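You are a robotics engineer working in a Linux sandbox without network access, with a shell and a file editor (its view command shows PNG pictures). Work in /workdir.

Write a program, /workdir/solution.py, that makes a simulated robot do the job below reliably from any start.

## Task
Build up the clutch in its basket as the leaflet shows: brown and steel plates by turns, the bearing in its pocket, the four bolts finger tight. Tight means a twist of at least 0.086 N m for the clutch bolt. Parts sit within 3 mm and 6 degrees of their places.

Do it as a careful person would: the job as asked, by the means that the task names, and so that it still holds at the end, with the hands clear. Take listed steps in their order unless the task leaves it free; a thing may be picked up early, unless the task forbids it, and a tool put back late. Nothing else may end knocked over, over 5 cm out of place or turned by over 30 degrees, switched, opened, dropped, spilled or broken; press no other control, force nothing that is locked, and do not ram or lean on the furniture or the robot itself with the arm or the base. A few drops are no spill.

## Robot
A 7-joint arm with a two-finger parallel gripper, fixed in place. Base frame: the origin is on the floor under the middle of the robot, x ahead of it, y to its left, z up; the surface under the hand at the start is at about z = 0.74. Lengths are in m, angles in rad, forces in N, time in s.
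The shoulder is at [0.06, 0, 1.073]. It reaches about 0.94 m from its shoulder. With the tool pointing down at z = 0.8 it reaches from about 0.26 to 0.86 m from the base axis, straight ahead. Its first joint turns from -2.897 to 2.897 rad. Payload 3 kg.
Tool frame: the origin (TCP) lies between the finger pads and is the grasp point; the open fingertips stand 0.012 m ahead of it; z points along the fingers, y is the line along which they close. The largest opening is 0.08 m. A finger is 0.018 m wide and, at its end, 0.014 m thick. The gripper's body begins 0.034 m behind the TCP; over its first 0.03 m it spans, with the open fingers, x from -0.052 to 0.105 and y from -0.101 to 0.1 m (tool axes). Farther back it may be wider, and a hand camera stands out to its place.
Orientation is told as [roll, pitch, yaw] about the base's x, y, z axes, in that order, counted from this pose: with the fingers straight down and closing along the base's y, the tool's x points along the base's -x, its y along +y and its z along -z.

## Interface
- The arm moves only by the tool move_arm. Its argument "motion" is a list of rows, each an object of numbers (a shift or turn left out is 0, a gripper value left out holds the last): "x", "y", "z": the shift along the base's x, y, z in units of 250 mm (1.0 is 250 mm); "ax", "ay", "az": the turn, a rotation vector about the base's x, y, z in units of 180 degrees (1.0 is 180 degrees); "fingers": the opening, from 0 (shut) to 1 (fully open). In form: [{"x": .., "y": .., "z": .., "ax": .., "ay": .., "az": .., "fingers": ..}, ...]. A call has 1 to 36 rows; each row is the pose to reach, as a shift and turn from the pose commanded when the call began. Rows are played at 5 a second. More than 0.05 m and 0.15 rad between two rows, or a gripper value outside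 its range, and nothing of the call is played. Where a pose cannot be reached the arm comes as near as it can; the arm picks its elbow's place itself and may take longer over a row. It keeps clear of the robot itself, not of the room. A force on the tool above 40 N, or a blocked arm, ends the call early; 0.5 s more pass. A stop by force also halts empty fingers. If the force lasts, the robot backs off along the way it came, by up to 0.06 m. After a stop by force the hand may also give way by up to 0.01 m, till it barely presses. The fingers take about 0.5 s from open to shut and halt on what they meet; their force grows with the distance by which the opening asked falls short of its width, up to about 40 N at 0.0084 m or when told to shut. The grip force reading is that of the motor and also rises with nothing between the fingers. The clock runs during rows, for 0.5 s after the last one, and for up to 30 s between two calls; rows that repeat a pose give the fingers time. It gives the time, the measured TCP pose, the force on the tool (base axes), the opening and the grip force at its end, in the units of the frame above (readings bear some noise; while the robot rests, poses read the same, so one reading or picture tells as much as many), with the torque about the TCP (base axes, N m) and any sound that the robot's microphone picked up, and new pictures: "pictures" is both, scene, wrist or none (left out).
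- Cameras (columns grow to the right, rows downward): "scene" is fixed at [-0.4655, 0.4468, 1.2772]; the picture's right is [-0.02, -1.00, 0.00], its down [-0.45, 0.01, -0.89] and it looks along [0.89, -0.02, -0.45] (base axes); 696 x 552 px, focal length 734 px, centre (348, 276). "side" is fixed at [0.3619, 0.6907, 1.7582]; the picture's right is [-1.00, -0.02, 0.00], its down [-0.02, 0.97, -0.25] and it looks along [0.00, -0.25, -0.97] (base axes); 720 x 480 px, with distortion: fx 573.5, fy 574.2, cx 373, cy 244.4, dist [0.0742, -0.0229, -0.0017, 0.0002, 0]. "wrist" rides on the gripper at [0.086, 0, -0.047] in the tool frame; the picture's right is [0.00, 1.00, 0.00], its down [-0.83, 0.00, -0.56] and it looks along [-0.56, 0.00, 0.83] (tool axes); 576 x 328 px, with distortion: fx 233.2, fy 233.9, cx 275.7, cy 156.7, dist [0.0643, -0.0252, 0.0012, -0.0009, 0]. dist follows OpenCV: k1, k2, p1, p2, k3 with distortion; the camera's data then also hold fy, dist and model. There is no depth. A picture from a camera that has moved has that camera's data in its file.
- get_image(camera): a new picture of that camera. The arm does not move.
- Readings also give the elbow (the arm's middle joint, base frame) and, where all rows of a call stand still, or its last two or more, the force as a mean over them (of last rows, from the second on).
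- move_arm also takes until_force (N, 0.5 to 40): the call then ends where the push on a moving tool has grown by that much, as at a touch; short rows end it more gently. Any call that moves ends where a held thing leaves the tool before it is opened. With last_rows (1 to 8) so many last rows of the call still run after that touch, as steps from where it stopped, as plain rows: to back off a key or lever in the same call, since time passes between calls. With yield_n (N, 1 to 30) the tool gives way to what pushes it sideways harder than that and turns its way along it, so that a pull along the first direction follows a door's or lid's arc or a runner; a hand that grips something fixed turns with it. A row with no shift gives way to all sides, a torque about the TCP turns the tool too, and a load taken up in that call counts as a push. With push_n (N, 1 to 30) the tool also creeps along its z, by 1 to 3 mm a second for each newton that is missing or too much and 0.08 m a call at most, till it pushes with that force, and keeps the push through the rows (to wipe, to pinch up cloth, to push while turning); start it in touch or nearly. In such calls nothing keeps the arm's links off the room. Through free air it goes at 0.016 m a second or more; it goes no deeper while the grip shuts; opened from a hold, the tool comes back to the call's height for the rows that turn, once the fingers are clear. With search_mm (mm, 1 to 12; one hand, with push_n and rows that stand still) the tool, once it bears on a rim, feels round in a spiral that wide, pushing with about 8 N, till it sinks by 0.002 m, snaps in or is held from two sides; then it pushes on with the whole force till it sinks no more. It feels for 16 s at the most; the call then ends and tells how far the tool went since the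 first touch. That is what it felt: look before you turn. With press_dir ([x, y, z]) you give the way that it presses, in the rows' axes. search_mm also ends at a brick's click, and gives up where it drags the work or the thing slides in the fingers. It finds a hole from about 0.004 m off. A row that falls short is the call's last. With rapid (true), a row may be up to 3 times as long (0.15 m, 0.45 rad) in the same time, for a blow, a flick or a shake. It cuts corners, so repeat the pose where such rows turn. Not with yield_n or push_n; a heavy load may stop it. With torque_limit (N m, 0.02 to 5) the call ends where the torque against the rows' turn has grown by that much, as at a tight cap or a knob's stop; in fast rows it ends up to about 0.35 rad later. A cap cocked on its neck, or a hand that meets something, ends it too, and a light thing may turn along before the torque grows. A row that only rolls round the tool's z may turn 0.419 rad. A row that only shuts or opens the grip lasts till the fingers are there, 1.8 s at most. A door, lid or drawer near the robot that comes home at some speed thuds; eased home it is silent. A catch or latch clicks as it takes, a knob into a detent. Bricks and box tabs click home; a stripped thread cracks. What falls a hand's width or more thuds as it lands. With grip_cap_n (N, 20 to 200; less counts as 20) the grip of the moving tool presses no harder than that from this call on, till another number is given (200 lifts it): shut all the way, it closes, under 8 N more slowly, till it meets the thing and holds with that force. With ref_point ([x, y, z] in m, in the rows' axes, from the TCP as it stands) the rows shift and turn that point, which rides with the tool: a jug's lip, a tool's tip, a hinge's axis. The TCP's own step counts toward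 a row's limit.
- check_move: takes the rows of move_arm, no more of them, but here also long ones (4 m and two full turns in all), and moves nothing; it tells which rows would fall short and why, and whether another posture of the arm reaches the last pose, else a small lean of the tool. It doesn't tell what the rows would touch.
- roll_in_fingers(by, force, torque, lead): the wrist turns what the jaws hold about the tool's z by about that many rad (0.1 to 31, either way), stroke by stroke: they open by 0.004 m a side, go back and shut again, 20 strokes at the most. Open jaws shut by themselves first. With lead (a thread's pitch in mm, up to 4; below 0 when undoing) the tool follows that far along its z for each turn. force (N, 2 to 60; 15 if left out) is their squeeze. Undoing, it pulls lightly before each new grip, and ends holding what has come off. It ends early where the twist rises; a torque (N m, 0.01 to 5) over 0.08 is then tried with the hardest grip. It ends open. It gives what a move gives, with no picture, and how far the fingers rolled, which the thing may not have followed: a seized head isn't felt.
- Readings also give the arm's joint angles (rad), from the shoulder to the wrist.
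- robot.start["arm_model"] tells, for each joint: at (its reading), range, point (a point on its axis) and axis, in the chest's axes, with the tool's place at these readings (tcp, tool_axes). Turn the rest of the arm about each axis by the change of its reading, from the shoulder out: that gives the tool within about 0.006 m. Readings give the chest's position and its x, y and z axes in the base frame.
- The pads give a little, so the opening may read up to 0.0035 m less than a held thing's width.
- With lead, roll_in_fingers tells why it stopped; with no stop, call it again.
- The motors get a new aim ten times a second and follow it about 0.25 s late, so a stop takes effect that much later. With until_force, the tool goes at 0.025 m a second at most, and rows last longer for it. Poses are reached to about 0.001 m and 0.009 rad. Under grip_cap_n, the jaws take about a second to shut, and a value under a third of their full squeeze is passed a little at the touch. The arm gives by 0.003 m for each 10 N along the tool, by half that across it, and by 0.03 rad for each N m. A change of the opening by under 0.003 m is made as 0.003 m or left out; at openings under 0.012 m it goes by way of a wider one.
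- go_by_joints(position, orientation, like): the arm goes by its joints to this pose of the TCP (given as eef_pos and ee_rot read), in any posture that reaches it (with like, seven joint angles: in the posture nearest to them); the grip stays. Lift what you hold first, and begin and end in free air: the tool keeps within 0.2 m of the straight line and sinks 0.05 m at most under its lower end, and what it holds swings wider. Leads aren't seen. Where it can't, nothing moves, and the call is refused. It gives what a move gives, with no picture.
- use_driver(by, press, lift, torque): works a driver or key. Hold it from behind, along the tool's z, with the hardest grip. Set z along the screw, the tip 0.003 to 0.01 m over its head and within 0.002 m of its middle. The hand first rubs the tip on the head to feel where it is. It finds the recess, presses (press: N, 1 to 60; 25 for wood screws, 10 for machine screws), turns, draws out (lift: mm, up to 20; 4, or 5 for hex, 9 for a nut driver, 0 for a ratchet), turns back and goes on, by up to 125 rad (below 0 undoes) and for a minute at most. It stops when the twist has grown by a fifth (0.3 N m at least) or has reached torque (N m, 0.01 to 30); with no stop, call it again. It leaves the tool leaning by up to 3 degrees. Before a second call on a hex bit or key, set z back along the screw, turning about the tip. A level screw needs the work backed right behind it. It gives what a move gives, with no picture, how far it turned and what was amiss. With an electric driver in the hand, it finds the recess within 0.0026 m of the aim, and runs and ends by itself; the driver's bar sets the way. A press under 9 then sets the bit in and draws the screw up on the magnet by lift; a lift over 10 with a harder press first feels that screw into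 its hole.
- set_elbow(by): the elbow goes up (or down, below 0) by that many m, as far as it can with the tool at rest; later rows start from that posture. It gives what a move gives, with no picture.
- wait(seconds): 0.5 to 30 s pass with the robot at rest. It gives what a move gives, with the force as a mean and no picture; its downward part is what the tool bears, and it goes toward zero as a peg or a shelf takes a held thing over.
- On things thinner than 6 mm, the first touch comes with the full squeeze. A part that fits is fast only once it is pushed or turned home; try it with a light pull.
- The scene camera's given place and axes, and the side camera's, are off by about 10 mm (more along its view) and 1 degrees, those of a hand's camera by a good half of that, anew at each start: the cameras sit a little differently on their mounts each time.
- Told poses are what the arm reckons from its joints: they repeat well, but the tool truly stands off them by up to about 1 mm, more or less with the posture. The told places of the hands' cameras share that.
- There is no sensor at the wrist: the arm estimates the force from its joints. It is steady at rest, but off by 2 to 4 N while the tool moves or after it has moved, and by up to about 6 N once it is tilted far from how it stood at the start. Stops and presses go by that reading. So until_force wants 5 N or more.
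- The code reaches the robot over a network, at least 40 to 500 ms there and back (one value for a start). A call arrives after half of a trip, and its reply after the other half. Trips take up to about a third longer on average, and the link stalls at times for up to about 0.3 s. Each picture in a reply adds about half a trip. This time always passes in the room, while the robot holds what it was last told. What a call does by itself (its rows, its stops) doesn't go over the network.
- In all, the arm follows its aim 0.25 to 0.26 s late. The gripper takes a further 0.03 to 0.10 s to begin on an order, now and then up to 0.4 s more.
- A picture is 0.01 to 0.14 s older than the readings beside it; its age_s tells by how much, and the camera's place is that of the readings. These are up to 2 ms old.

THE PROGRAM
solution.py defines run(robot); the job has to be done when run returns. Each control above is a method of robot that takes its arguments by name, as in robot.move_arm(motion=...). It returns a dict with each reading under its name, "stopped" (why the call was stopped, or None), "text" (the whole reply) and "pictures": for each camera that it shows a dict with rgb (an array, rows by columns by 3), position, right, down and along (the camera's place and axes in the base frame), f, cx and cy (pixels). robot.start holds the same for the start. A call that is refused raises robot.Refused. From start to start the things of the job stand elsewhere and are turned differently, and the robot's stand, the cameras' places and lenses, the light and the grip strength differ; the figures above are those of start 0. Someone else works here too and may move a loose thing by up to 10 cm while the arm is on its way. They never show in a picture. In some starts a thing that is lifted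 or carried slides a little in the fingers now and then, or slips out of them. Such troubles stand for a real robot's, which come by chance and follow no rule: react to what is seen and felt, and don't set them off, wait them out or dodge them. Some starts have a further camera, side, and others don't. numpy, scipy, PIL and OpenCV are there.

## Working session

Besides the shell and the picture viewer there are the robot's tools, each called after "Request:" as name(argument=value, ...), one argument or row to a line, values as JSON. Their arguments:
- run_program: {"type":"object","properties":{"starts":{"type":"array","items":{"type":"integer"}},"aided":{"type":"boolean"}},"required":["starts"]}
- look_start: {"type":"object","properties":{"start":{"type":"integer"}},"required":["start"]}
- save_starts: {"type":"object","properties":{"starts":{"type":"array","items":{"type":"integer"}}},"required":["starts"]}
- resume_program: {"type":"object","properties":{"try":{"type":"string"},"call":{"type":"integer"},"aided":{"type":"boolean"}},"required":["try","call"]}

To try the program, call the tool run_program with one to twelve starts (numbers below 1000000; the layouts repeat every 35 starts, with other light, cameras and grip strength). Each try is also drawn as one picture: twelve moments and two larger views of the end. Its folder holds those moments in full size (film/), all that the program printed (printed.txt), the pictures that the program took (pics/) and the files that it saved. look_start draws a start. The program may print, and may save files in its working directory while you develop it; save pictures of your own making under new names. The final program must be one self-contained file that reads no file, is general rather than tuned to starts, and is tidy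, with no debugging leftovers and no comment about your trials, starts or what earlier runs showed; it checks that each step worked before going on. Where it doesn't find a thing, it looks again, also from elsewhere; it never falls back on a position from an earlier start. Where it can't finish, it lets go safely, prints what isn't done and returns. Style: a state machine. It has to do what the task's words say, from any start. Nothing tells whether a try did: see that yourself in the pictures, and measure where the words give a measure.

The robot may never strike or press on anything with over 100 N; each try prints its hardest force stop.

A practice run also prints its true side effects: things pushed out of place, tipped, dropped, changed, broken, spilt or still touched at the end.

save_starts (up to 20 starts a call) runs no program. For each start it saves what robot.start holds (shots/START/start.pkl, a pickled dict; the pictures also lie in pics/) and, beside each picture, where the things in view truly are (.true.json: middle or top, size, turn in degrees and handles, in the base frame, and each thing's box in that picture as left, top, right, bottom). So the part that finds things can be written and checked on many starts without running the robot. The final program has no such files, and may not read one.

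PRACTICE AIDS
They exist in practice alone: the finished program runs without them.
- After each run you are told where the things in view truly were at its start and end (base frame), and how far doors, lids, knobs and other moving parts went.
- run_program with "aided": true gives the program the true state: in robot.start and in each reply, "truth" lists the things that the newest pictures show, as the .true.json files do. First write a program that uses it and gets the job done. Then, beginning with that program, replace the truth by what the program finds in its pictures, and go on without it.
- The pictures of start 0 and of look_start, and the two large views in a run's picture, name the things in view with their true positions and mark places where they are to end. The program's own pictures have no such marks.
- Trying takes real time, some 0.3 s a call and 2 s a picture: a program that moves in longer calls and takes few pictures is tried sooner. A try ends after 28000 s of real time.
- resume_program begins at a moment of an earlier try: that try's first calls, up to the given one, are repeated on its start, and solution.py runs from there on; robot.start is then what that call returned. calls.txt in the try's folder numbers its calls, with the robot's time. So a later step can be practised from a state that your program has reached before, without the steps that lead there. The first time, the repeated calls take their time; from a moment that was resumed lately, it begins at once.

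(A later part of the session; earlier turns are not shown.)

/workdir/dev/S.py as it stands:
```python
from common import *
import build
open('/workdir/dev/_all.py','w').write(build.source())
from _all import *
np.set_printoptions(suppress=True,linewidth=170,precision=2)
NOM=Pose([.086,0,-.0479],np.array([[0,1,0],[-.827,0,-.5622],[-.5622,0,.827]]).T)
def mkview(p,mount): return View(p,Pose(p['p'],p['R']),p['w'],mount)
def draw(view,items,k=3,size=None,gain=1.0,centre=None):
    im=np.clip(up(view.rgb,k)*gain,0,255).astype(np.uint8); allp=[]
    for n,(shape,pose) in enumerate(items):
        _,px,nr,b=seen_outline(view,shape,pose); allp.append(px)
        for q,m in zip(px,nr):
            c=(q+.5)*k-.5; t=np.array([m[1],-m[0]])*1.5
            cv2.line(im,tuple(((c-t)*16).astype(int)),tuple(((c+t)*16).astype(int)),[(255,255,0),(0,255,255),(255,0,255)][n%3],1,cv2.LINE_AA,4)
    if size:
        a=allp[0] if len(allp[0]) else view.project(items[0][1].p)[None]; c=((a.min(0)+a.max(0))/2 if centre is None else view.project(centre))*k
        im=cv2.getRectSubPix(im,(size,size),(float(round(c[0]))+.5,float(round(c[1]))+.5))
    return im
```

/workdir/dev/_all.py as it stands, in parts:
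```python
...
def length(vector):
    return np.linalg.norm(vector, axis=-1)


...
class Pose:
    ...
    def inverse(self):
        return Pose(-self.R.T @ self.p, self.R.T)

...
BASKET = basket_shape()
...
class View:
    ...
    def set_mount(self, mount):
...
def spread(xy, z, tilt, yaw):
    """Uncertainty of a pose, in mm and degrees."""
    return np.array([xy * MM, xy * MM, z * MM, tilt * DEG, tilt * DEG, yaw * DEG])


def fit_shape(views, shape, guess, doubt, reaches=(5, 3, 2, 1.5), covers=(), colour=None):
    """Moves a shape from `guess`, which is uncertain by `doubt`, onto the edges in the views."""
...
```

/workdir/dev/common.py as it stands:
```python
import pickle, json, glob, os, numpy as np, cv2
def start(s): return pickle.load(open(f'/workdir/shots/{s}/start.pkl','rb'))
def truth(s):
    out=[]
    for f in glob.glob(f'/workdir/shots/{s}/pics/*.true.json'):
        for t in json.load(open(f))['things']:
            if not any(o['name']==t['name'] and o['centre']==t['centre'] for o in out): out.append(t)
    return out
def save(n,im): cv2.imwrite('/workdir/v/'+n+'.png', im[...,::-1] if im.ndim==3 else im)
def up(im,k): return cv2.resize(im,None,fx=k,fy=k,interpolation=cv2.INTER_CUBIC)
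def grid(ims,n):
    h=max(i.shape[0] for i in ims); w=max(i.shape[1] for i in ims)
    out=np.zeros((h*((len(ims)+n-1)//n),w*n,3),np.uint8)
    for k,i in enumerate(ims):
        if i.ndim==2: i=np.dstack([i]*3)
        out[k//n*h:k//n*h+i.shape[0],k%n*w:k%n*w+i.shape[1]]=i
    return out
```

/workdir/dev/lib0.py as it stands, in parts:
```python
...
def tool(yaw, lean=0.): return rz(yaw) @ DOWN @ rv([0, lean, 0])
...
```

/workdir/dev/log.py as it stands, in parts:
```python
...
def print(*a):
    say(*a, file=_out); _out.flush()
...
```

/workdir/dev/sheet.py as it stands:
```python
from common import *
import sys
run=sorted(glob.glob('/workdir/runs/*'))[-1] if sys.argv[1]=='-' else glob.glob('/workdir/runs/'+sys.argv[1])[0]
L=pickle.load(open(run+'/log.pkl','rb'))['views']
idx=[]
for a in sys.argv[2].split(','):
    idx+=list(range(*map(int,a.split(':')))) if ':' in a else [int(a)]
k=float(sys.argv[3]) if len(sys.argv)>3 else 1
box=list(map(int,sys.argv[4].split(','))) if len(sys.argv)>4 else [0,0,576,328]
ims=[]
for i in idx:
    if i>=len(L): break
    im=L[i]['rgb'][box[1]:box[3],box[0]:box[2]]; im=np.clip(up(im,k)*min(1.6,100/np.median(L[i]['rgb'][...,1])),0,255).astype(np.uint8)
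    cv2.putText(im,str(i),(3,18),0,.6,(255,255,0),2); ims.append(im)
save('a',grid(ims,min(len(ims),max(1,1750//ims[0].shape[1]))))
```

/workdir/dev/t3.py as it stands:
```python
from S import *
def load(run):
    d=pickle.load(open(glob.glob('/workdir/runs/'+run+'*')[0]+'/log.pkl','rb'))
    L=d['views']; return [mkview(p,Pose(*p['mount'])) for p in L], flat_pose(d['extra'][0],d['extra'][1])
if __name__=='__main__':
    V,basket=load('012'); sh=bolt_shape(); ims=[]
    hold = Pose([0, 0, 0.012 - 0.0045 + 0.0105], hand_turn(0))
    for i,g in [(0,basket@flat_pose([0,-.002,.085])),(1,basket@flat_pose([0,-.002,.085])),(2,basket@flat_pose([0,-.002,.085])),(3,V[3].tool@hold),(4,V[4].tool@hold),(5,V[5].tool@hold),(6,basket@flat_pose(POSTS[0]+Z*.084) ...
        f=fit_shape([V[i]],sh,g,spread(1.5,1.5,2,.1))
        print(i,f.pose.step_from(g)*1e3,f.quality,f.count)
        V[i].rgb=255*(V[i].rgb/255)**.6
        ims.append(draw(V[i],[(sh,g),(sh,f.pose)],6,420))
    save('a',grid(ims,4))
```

View /workdir/v/a.png

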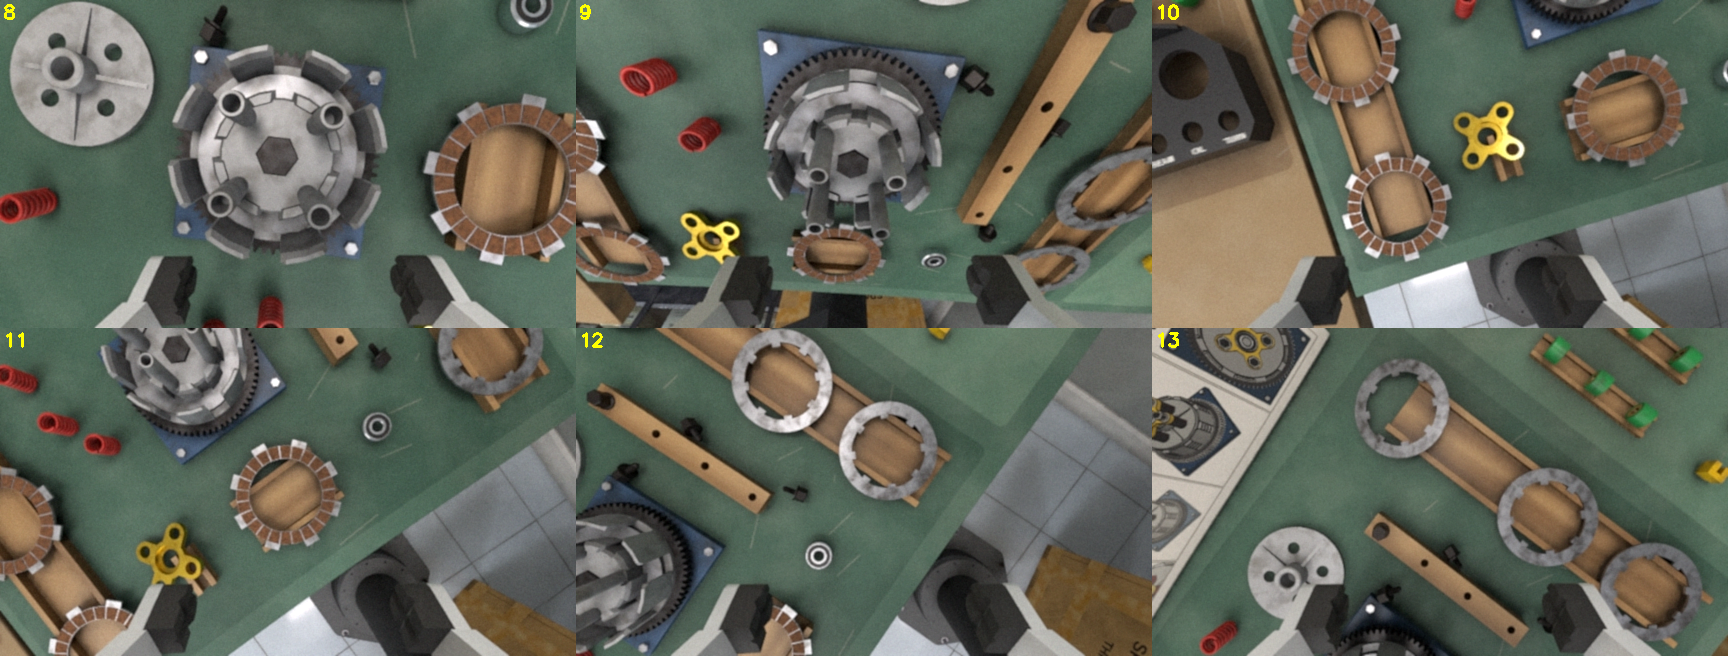

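Request:
run_program(
  starts=[1,3,4,9,18,24,27,33],
  aided=true,
)

```text
start 1: the program ran to its end; ended at 45 s after 32 calls; force stops 0; side effects: none; picture: runs/019_start1/film.png
truly, at the start (base frame, m): friction plate middle [0.378, 0.456, 0.752], turned -49.0 degrees; steel plate middle [0.556, 0.293, 0.751], turned -46.0 degrees; friction plate middle [0.231, 0.606, 0.752], turned -45.0 degrees; steel plate middle [0.624, 0.404, 0.751], turned -45.0 degrees; friction plate middle [0.325, 0.7, 0.752], turned -45.0 degrees; steel plate middle [0.725, 0.459, 0.751], turned -49.0 degrees; friction plate middle [0.419, 0.794, 0.752], turned -45.0 degrees; pressure plate middle [0.585, 0.693, 0.749], turned -35.0 degrees; clutch spring middle [0.352, 0.553, 0.752], turned 73.0 degrees; clutch spring middle [0.403, 0.353, 0.752], turned 30.0 degrees; clutch spring middle [0.695, 0.613, 0.752], turned -117.0 degrees; clutch spring middle [0.384, 0.634, 0.752], turned 130.0 degrees; lifter plate middle [0.3, 0.521, 0.753], turned -40.0 degrees; release bearing middle [0.489, 0.384, 0.745], turned 176.0 degrees; clutch bolt middle [0.523, 0.478, 0.748], turned 69.0 degrees; clutch bolt middle [0.569, 0.46, 0.755], turned -45.0 degrees
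truly, at the end (base frame, m): friction plate middle [0.378, 0.456, 0.752], turned -49.0 degrees; steel plate middle [0.556, 0.293, 0.751], turned -46.0 degrees; friction plate middle [0.231, 0.606, 0.752], turned -45.0 degrees; steel plate middle [0.624, 0.404, 0.751], turned -45.0 degrees; friction plate middle [0.325, 0.7, 0.752], turned -45.0 degrees; steel plate middle [0.725, 0.459, 0.751], turned -49.0 degrees; friction plate middle [0.419, 0.794, 0.752], turned -45.0 degrees; pressure plate middle [0.585, 0.693, 0.749], turned -35.0 degrees; clutch spring middle [0.352, 0.553, 0.752], turned 73.0 degrees; clutch spring middle [0.403, 0.353, 0.752], turned 30.0 degrees; clutch spring middle [0.695, 0.613, 0.752], turned -117.0 degrees; clutch spring middle [0.384, 0.634, 0.752], turned 130.0 degrees; lifter plate middle [0.3, 0.521, 0.753], turned -40.0 degrees; release bearing middle [0.489, 0.384, 0.745], turned 176.0 degrees; clutch bolt middle [0.523, 0.478, 0.748], turned 69.0 degrees; clutch bolt middle [0.569, 0.46, 0.755], turned -45.0 degrees
13 -240 238 740.4 45.0

start 3: the program ran to its end; ended at 48 s after 32 calls; force stops 0; side effects: none; picture: runs/019_start3/film.png
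truly, at the start (base frame, m): friction plate middle [0.216, 0.34, 0.752], turned -42.0 degrees; steel plate middle [0.374, 0.188, 0.751], turned -49.0 degrees; friction plate middle [0.054, 0.5, 0.752], turned -45.0 degrees; steel plate middle [0.466, 0.275, 0.751], turned -46.0 degrees; friction plate middle [0.156, 0.601, 0.752], turned -45.0 degrees; steel plate middle [0.573, 0.379, 0.75], turned -57.0 degrees; friction plate middle [0.243, 0.688, 0.752], turned -45.0 degrees; pressure plate middle [0.432, 0.551, 0.749], turned -122.0 degrees; clutch spring middle [0.382, 0.685, 0.752], turned -71.0 degrees; clutch spring middle [0.29, 0.556, 0.752], turned -142.0 degrees; clutch spring middle [0.352, 0.625, 0.752], turned 41.0 degrees; clutch spring middle [0.52, 0.464, 0.752], turned -7.0 degrees; lifter plate middle [0.185, 0.469, 0.743], turned -45.0 degrees; release bearing middle [0.292, 0.26, 0.745], turned -86.0 degrees; clutch bolt middle [0.326, 0.355, 0.748], turned -10.0 degrees; clutch bolt middle [0.374, 0.375, 0.748], turned -9.0 degrees
truly, at the end (base frame, m): friction plate middle [0.216, 0.34, 0.752], turned -42.0 degrees; steel plate middle [0.374, 0.188, 0.751], turned -49.0 degrees; friction plate middle [0.054, 0.5, 0.752], turned -45.0 degrees; steel plate middle [0.466, 0.275, 0.751], turned -46.0 degrees; friction plate middle [0.156, 0.601, 0.752], turned -45.0 degrees; steel plate middle [0.573, 0.379, 0.75], turned -57.0 degrees; friction plate middle [0.243, 0.688, 0.752], turned -45.0 degrees; pressure plate middle [0.432, 0.551, 0.749], turned -122.0 degrees; clutch spring middle [0.382, 0.685, 0.752], turned -71.0 degrees; clutch spring middle [0.29, 0.556, 0.752], turned -142.0 degrees; clutch spring middle [0.352, 0.625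, 0.752], turned 41.0 degrees; clutch spring middle [0.52, 0.464, 0.752], turned -7.0 degrees; lifter plate middle [0.185, 0.469, 0.743], turned -45.0 degrees; release bearing middle [0.292, 0.26, 0.745], turned -86.0 degrees; clutch bolt middle [0.326, 0.355, 0.748], turned -10.0 degrees; clutch bolt middle [0.374, 0.375, 0.748], turned -9.0 degrees
13 -242 252 740.2 45.1

start 4: the program ran to its end; ended at 47 s after 35 calls; force stops 0; side effects: none; picture: runs/019_start4/film.png
truly, at the start (base frame, m): friction plate middle [0.257, 0.37, 0.752], turned -40.0 degrees; steel plate middle [0.396, 0.216, 0.751], turned -47.0 degrees; friction plate middle [0.09, 0.535, 0.752], turned -45.0 degrees; steel plate middle [0.494, 0.305, 0.751], turned -45.0 degrees; friction plate middle [0.191, 0.63, 0.752], turned -45.0 degrees; steel plate middle [0.581, 0.437, 0.747], turned -40.0 degrees; friction plate middle [0.278, 0.723, 0.752], turned -45.0 degrees; pressure plate middle [0.368, 0.647, 0.749], turned -38.0 degrees; clutch spring middle [0.431, 0.575, 0.752], turned 155.0 degrees; clutch spring middle [0.138, 0.376, 0.752], turned 95.0 degrees; clutch spring middle [0.273, 0.542, 0.752], turned 146.0 degrees; clutch spring middle [0.465, 0.547, 0.752], turned -93.0 degrees; lifter plate middle [0.153, 0.447, 0.753], turned -51.0 degrees; release bearing middle [0.353, 0.294, 0.745], turned 134.0 degrees; clutch bolt middle [0.369, 0.394, 0.748], turned 0.0 degrees; clutch bolt middle [0.413, 0.338, 0.748], turned -76.0 degrees
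truly, at the end (base frame, m): friction plate middle [0.257, 0.37, 0.752], turned -40.0 degrees; steel plate middle [0.396, 0.216, 0.751], turned -47.0 degrees; friction plate middle [0.09, 0.535, 0.752], turned -45.0 degrees; steel plate middle [0.494, 0.305, 0.751], turned -45.0 degrees; friction plate middle [0.191, 0.63, 0.752], turned -45.0 degrees; steel plate middle [0.581, 0.437, 0.747], turned -40.0 degrees; friction plate middle [0.278, 0.723, 0.752], turned -45.0 degrees; pressure plate middle [0.368, 0.647, 0.749], turned -38.0 degrees; clutch spring middle [0.431, 0.575, 0.752], turned 155.0 degrees; clutch spring middle [0.138, 0.376, 0.752], turned 95.0 degrees; clutch spring middle [0.273, 0.542, 0.752], turned 146.0 degrees; clutch spring middle [0.465, 0.547, 0.752], turned -93.0 degrees; lifter plate middle [0.153, 0.447, 0.753], turned -51.0 degrees; release bearing middle [0.353, 0.294, 0.745], turned 134.0 degrees; clutch bolt middle [0.369, 0.394, 0.748], turned 0.0 degrees; clutch bolt middle [0.413, 0.338, 0.748], turned -76.0 degrees
14 -240 228 740.0 44.9

start 9: the program ran to its end; ended at 50 s after 32 calls; force stops 0; side effects: none; picture: runs/019_start9/film.png
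truly, at the start (base frame, m): friction plate middle [0.274, 0.417, 0.752], turned -41.0 degrees; steel plate middle [0.422, 0.274, 0.751], turned -50.0 degrees; friction plate middle [0.125, 0.571, 0.752], turned -45.0 degrees; steel plate middle [0.529, 0.341, 0.751], turned -45.0 degrees; friction plate middle [0.268, 0.618, 0.747], turned -46.0 degrees; steel plate middle [0.627, 0.405, 0.751], turned -46.0 degrees; friction plate middle [0.372, 0.79, 0.747], turned -51.0 degrees; pressure plate middle [0.511, 0.61, 0.749], turned 50.0 degrees; clutch spring middle [0.471, 0.49, 0.752], turned 176.0 degrees; clutch spring middle [0.396, 0.375, 0.752], turned -14.0 degrees; clutch spring middle [0.59, 0.545, 0.752], turned -75.0 degrees; clutch spring middle [0.408, 0.631, 0.752], turned -21.0 degrees; lifter plate middle [0.183, 0.471, 0.752], turned -39.0 degrees; release bearing middle [0.301, 0.312, 0.745], turned 54.0 degrees; clutch bolt middle [0.428, 0.39, 0.755], turned -45.0 degrees; clutch bolt middle [0.485, 0.408, 0.748], turned 169.0 degrees
truly, at the end (base frame, m): friction plate middle [0.274, 0.417, 0.752], turned -41.0 degrees; steel plate middle [0.422, 0.274, 0.751], turned -50.0 degrees; friction plate middle [0.125, 0.571, 0.752], turned -45.0 degrees; steel plate middle [0.529, 0.341, 0.751], turned -45.0 degrees; friction plate middle [0.268, 0.618, 0.747], turned -46.0 degrees; steel plate middle [0.627, 0.405, 0.751], turned -46.0 degrees; friction plate middle [0.372, 0.79, 0.747], turned -51.0 degrees; pressure plate middle [0.511, 0.61, 0.749], turned 50.0 degrees; clutch spring middle [0.471, 0.49, 0.752], turned 176.0 degrees; clutch spring middle [0.396, 0.375, 0.752], turned -14.0 degrees; clutch spring middle [0.59, 0.545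, 0.752], turned -75.0 degrees; clutch spring middle [0.408, 0.631, 0.752], turned -21.0 degrees; lifter plate middle [0.183, 0.471, 0.752], turned -39.0 degrees; release bearing middle [0.301, 0.312, 0.745], turned 54.0 degrees; clutch bolt middle [0.428, 0.39, 0.755], turned -45.0 degrees; clutch bolt middle [0.485, 0.408, 0.748], turned 169.0 degrees
13 -240 242 740.0 44.9

start 18: the program ran to its end; ended at 48 s after 32 calls; force stops 0; side effects: none; picture: runs/019_start18/film.png
truly, at the start (base frame, m): friction plate middle [0.324, 0.342, 0.749], turned -45.0 degrees; steel plate middle [0.468, 0.215, 0.751], turned -56.0 degrees; friction plate middle [0.161, 0.535, 0.752], turned -45.0 degrees; steel plate middle [0.575, 0.314, 0.751], turned -45.0 degrees; friction plate middle [0.255, 0.629, 0.752], turned -45.0 degrees; steel plate middle [0.655, 0.4, 0.751], turned -43.0 degrees; friction plate middle [0.347, 0.715, 0.752], turned -46.0 degrees; pressure plate middle [0.483, 0.584, 0.749], turned -148.0 degrees; clutch spring middle [0.383, 0.279, 0.752], turned -28.0 degrees; clutch spring middle [0.359, 0.617, 0.752], turned 148.0 degrees; clutch spring middle [0.675, 0.485, 0.752], turned 81.0 degrees; clutch spring middle [0.612, 0.553, 0.752], turned -61.0 degrees; lifter plate middle [0.267, 0.478, 0.749], turned -48.0 degrees; release bearing middle [0.444, 0.337, 0.745], turned 129.0 degrees; clutch bolt middle [0.395, 0.416, 0.75], turned -141.0 degrees; clutch bolt middle [0.516, 0.362, 0.748], turned -160.0 degrees
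truly, at the end (base frame, m): friction plate middle [0.324, 0.342, 0.749], turned -45.0 degrees; steel plate middle [0.468, 0.215, 0.751], turned -56.0 degrees; friction plate middle [0.161, 0.535, 0.752], turned -45.0 degrees; steel plate middle [0.575, 0.314, 0.751], turned -45.0 degrees; friction plate middle [0.255, 0.629, 0.752], turned -45.0 degrees; steel plate middle [0.655, 0.4, 0.751], turned -43.0 degrees; friction plate middle [0.347, 0.715, 0.752], turned -46.0 degrees; pressure plate middle [0.483, 0.584, 0.749], turned -148.0 degrees; clutch spring middle [0.383, 0.279, 0.752], turned -28.0 degrees; clutch spring middle [0.359, 0.617, 0.752], turned 148.0 degrees; clutch spring middle [0.675, 0.485, 0.752], turned 81.0 degrees; clutch spring middle [0.612, 0.553, 0.752], turned -61.0 degrees; lifter plate middle [0.267, 0.478, 0.749], turned -48.0 degrees; release bearing middle [0.444, 0.337, 0.745], turned 129.0 degrees; clutch bolt middle [0.395, 0.416, 0.75], turned -141.0 degrees; clutch bolt middle [0.516, 0.362, 0.748], turned -160.0 degrees
13 -240 240 740.2 45.0

start 24: the program ran to its end; ended at 125 s after 76 calls; force stops 0; side effects: none; picture: runs/019_start24/film.png
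truly, at the start (base frame, m): friction plate middle [0.387, 0.378, 0.752], turned -45.0 degrees; steel plate middle [0.578, 0.194, 0.749], turned -29.0 degrees; friction plate middle [0.231, 0.535, 0.752], turned -45.0 degrees; steel plate middle [0.665, 0.294, 0.751], turned -45.0 degrees; friction plate middle [0.325, 0.629, 0.752], turned -45.0 degrees; steel plate middle [0.711, 0.42, 0.751], turned -41.0 degrees; friction plate middle [0.419, 0.723, 0.752], turned -45.0 degrees; pressure plate middle [0.61, 0.583, 0.749], turned -43.0 degrees; clutch spring middle [0.508, 0.672, 0.752], turned -11.0 degrees; clutch spring middle [0.457, 0.582, 0.752], turned -89.0 degrees; clutch spring middle [0.71, 0.536, 0.752], turned -73.0 degrees; clutch spring middle [0.537, 0.648, 0.752], turned 52.0 degrees; lifter plate middle [0.329, 0.483, 0.75], turned -34.0 degrees; release bearing middle [0.51, 0.315, 0.745], turned 144.0 degrees; clutch bolt middle [0.534, 0.354, 0.755], turned -45.0 degrees; clutch bolt middle [0.52, 0.417, 0.749], turned -18.0 degrees
truly, at the end (base frame, m): friction plate middle [0.387, 0.378, 0.752], turned -45.0 degrees; steel plate middle [0.578, 0.194, 0.749], turned -29.0 degrees; friction plate middle [0.231, 0.535, 0.752], turned -45.0 degrees; steel plate middle [0.665, 0.294, 0.751], turned -45.0 degrees; friction plate middle [0.325, 0.629, 0.752], turned -45.0 degrees; steel plate middle [0.711, 0.42, 0.751], turned -41.0 degrees; friction plate middle [0.419, 0.723, 0.752], turned -45.0 degrees; pressure plate middle [0.61, 0.583, 0.749], turned -43.0 degrees; clutch spring middle [0.508, 0.672, 0.752], turned -11.0 degrees; clutch spring middle [0.457, 0.582, 0.752], turned -89.0 degrees; clutch spring middle [0.71,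 0.536, 0.752], turned -73.0 degrees; clutch spring middle [0.537, 0.648, 0.752], turned 52.0 degrees; lifter plate middle [0.329, 0.483, 0.75], turned -34.0 degrees; release bearing middle [0.51, 0.315, 0.745], turned 144.0 degrees; clutch bolt middle [0.534, 0.354, 0.755], turned -45.0 degrees; clutch bolt middle [0.52, 0.417, 0.749], turned -18.0 degrees
31 -240 240 740.3 44.9

start 27: the program ran to its end; ended at 45 s after 32 calls; force stops 0; side effects: none; picture: runs/019_start27/film.png
truly, at the start (base frame, m): friction plate middle [0.317, 0.448, 0.752], turned -45.0 degrees; steel plate middle [0.449, 0.295, 0.747], turned -40.0 degrees; friction plate middle [0.161, 0.606, 0.752], turned -45.0 degrees; steel plate middle [0.564, 0.376, 0.751], turned -45.0 degrees; friction plate middle [0.255, 0.7, 0.752], turned -45.0 degrees; steel plate middle [0.689, 0.497, 0.748], turned -51.0 degrees; friction plate middle [0.397, 0.807, 0.748], turned -39.0 degrees; pressure plate middle [0.518, 0.65, 0.749], turned -45.0 degrees; clutch spring middle [0.328, 0.346, 0.752], turned -46.0 degrees; clutch spring middle [0.184, 0.499, 0.752], turned 50.0 degrees; clutch spring middle [0.347, 0.597, 0.752], turned 127.0 degrees; clutch spring middle [0.486, 0.737, 0.752], turned 47.0 degrees; lifter plate middle [0.233, 0.528, 0.753], turned -55.0 degrees; release bearing middle [0.421, 0.397, 0.745], turned 37.0 degrees; clutch bolt middle [0.386, 0.483, 0.748], turned 149.0 degrees; clutch bolt middle [0.467, 0.489, 0.748], turned -130.0 degrees
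truly, at the end (base frame, m): friction plate middle [0.317, 0.448, 0.752], turned -45.0 degrees; steel plate middle [0.449, 0.295, 0.747], turned -40.0 degrees; friction plate middle [0.161, 0.606, 0.752], turned -45.0 degrees; steel plate middle [0.564, 0.376, 0.751], turned -45.0 degrees; friction plate middle [0.255, 0.7, 0.752], turned -45.0 degrees; steel plate middle [0.689, 0.497, 0.748], turned -51.0 degrees; friction plate middle [0.397, 0.807, 0.748], turned -39.0 degrees; pressure plate middle [0.518, 0.65, 0.749], turned -45.0 degrees; clutch spring middle [0.328, 0.346, 0.752], turned -46.0 degrees; clutch spring middle [0.184, 0.499, 0.752], turned 50.0 degrees; clutch spring middle [0.347, 0.597, 0.752], turned 127.0 degrees; clutch spring middle [0.486, 0.737, 0.752], turned 47.0 degrees; lifter plate middle [0.233, 0.528, 0.753], turned -55.0 degrees; release bearing middle [0.421, 0.397, 0.745], turned 37.0 degrees; clutch bolt middle [0.386, 0.483, 0.748], turned 149.0 degrees; clutch bolt middle [0.467, 0.489, 0.748], turned -130.0 degrees
13 -240 244 739.2 45.1

start 33: the program ran to its end; ended at 44 s after 32 calls; force stops 0; side effects: none; picture: runs/019_start33/film.png
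truly, at the start (base frame, m): friction plate middle [0.211, 0.411, 0.752], turned -46.0 degrees; steel plate middle [0.366, 0.244, 0.751], turned -50.0 degrees; friction plate middle [0.063, 0.561, 0.752], turned -46.0 degrees; steel plate middle [0.457, 0.332, 0.751], turned -43.0 degrees; friction plate middle [0.143, 0.657, 0.752], turned -43.0 degrees; steel plate middle [0.579, 0.458, 0.749], turned -49.0 degrees; friction plate middle [0.259, 0.77, 0.752], turned -50.0 degrees; pressure plate middle [0.405, 0.614, 0.749], turned -42.0 degrees; clutch spring middle [0.282, 0.646, 0.752], turned 14.0 degrees; clutch spring middle [0.506, 0.605, 0.752], turned 138.0 degrees; clutch spring middle [0.458, 0.56, 0.752], turned 62.0 degrees; clutch spring middle [0.242, 0.618, 0.752], turned -74.0 degrees; lifter plate middle [0.15, 0.502, 0.752], turned -54.0 degrees; release bearing middle [0.258, 0.34, 0.745], turned 146.0 degrees; clutch bolt middle [0.317, 0.375, 0.748], turned 58.0 degrees; clutch bolt middle [0.356, 0.442, 0.748], turned -39.0 degrees
truly, at the end (base frame, m): friction plate middle [0.211, 0.411, 0.752], turned -46.0 degrees; steel plate middle [0.366, 0.244, 0.751], turned -50.0 degrees; friction plate middle [0.063, 0.561, 0.752], turned -46.0 degrees; steel plate middle [0.457, 0.332, 0.751], turned -43.0 degrees; friction plate middle [0.143, 0.657, 0.752], turned -43.0 degrees; steel plate middle [0.579, 0.458, 0.749], turned -49.0 degrees; friction plate middle [0.259, 0.77, 0.752], turned -50.0 degrees; pressure plate middle [0.405, 0.614, 0.749], turned -42.0 degrees; clutch spring middle [0.282, 0.646, 0.752], turned 14.0 degrees; clutch spring middle [0.506, 0.605, 0.752], turned 138.0 degrees; clutch spring middle [0.458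, 0.56, 0.752], turned 62.0 degrees; clutch spring middle [0.242, 0.618, 0.752], turned -74.0 degrees; lifter plate middle [0.15, 0.502, 0.752], turned -54.0 degrees; release bearing middle [0.258, 0.34, 0.745], turned 146.0 degrees; clutch bolt middle [0.317, 0.375, 0.748], turned 58.0 degrees; clutch bolt middle [0.356, 0.442, 0.748], turned -39.0 degrees
13 -242 230 739.9 45.1
```

```bash
cd /workdir/dev; python3 sheet.py 019_start24 0:8,18:25,27 0.75; cat > t5.py <<'EOF'
from t3 import *
for run in sorted(glob.glob('/workdir/runs/01[89]*')):
    V,basket=load(os.path.basename(run)); m=V[-1].tool.inverse()@V[-1].camera; out=[]
    for v in V[-13:-6]:
        v.set_mount(m); f=fit_shape([v],BASKET,basket,spread(6,6,1,2),(3,2,1.5)); out.append('%.2f/%.1f'%(f.quality,length(f.pose.p-basket.p)*1e3))
    print(run[-8:],out, m.p*1e3)
EOF
python3 t5.py
```

```text
_start12 ['0.72/0.3', '0.64/0.1', '0.62/0.1', '0.72/0.2', '0.71/0.1', '0.57/0.2', '0.70/0.2'] [ 82.14  -1.8  -46.05]
_start15 ['0.66/0.3', '0.61/0.3', '0.63/0.3', '0.63/0.3', '0.73/0.3', '0.55/0.2', '0.70/0.4'] [ 89.28  -6.2  -43.41]
9_start1 ['0.72/0.2', '0.65/0.2', '0.60/0.3', '0.73/0.4', '0.73/0.2', '0.57/0.2', '0.72/0.1'] [ 91.88   3.24 -55.6 ]
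_start18 ['0.72/0.2', '0.65/0.2', '0.60/0.3', '0.73/0.4', '0.73/0.2', '0.57/0.2', '0.72/0.1'] [ 91.88   3.24 -55.6 ]
_start24 ['0.70/0.5', '0.64/0.3', '0.64/0.4', '0.66/0.0', '0.71/0.3', '0.54/0.1', '0.70/0.1'] [ 92.56  -2.23 -58.23]
_start27 ['0.75/0.4', '0.65/0.2', '0.65/0.1', '0.72/0.4', '0.71/0.2', '0.57/0.3', '0.69/0.1'] [ 82.16   5.56 -41.7 ]
9_start3 ['0.72/0.5', '0.64/0.8', '0.63/0.6', '0.73/0.7', '0.72/0.2', '0.55/0.2', '0.67/0.7'] [ 87.73   2.3  -42.29]
_start33 ['0.72/0.5', '0.64/0.8', '0.63/0.6', '0.73/0.7', '0.72/0.2', '0.55/0.2', '0.67/0.7'] [ 87.73   2.3  -42.29]
9_start4 ['0.69/0.3', '0.59/0.2', '0.63/0.2', '0.63/0.1', '0.72/0.1', '0.55/0.1', '0.66/0.1'] [ 88.93   0.81 -56.88]
9_start9 ['0.76/0.4', '0.67/0.3', '0.63/0.3', '0.70/0.3', '0.71/0.4', '0.55/0.1', '0.71/0.3'] [ 88.22   0.23 -49.79]
```

View /workdir/v/a.png

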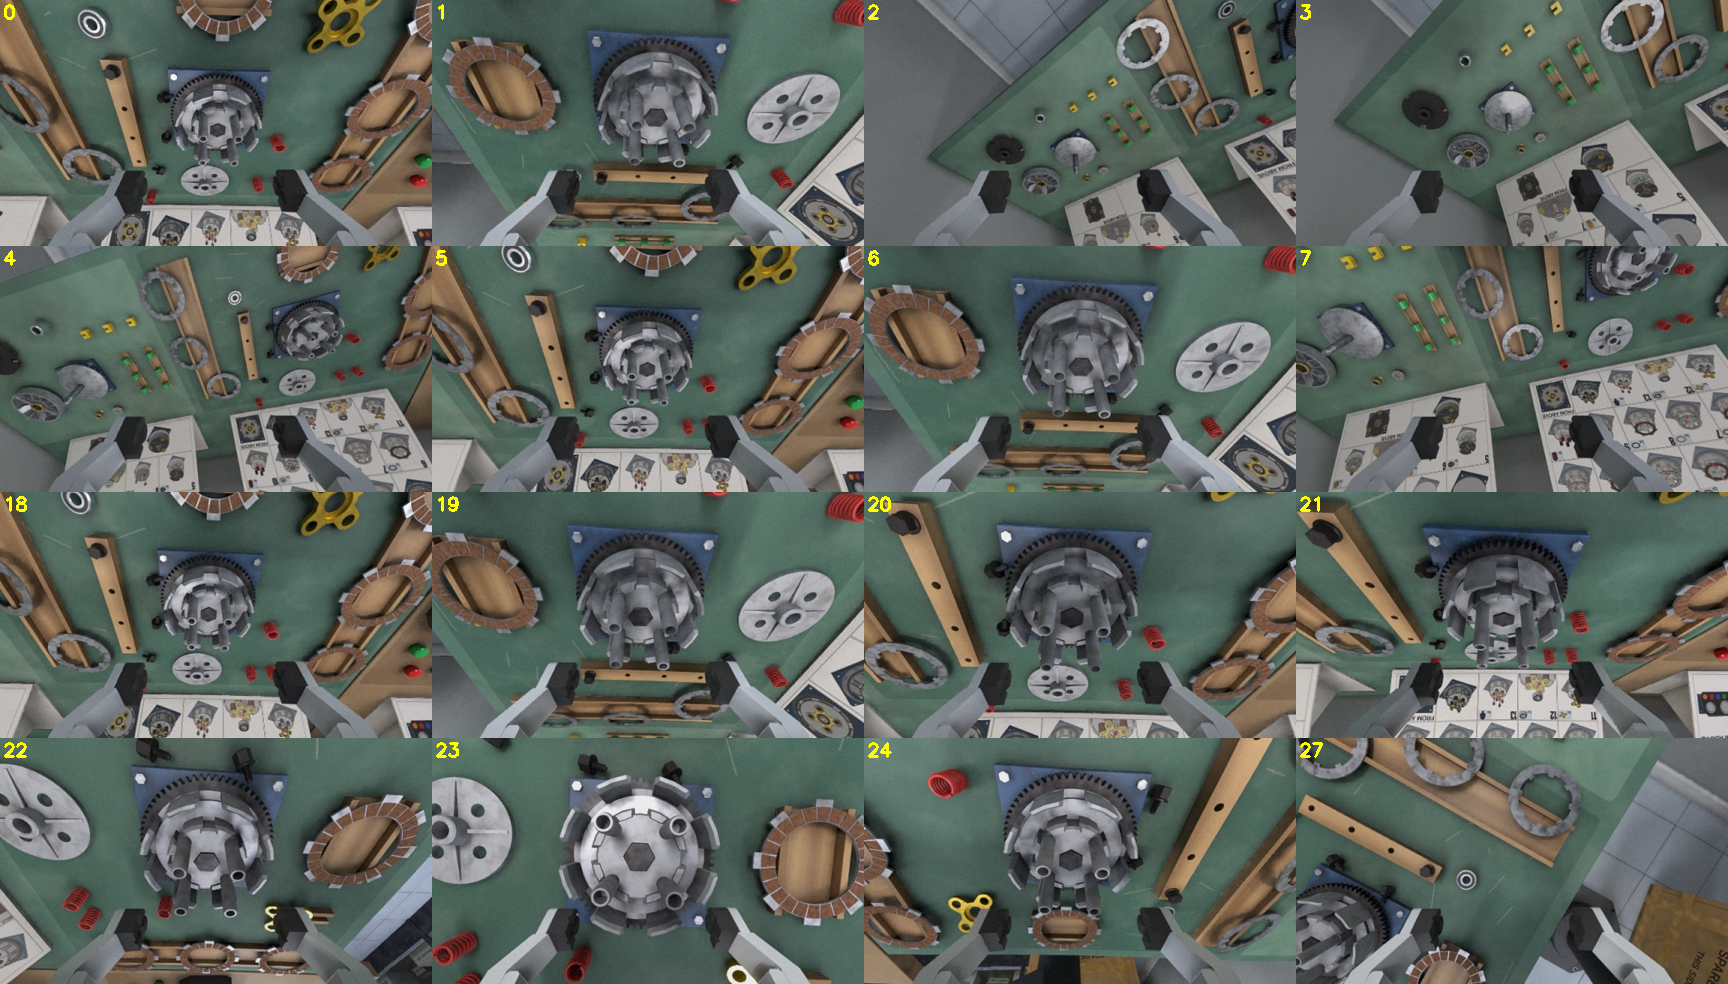

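```bash
cd /workdir; ls; ls dev dev/src; wc -l dev/src/*.py dev/*.py; ls runs
```

```text
dev
pics
runs
shots
solution.py
start0
v
dev:
S.py
_all.py
ba0.py
build.py
col0.py
common.py
dimfit.py
dims1.py
dims2.py
dims3.py
last.sh
lib0.py
log.py
sheet.py
src
t1.py
t2.py
t3.py
t4.py
t5.py
x1.py
x2.py
x3.py
x4.py
x5.py
x6.py
x7.py
x8.py

dev/src:
a_geometry.py
b_shapes.py
c_parts.py
d_vision.py
f_arm.py
g_bench.py
   114 dev/src/a_geometry.py
    98 dev/src/b_shapes.py
    77 dev/src/c_parts.py
   270 dev/src/d_vision.py
   154 dev/src/f_arm.py
   176 dev/src/g_bench.py
    18 dev/S.py
   889 dev/_all.py
    25 dev/ba0.py
     5 dev/build.py
    20 dev/col0.py
    17 dev/common.py
    69 dev/dimfit.py
    24 dev/dims1.py
    17 dev/dims2.py
    36 dev/dims3.py
    33 dev/lib0.py
    23 dev/log.py
    15 dev/sheet.py
    12 dev/t1.py
    16 dev/t2.py
    13 dev/t3.py
     8 dev/t4.py
     6 dev/t5.py
    50 dev/x1.py
    36 dev/x2.py
    88 dev/x3.py
    35 dev/x4.py
    67 dev/x5.py
    38 dev/x6.py
    22 dev/x7.py
     9 dev/x8.py
  2480 total
003_start0
004_start0
005_start1
005_start3
006_start0
007_start0
008_start0
009_start0
010_start0
011_start0
012_start0
013_start0
014_start0
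015_start0
016_start0
017_start0
018_start12
018_start15
019_start1
019_start18
019_start24
019_start27
019_start3
019_start33
019_start4
019_start9
```

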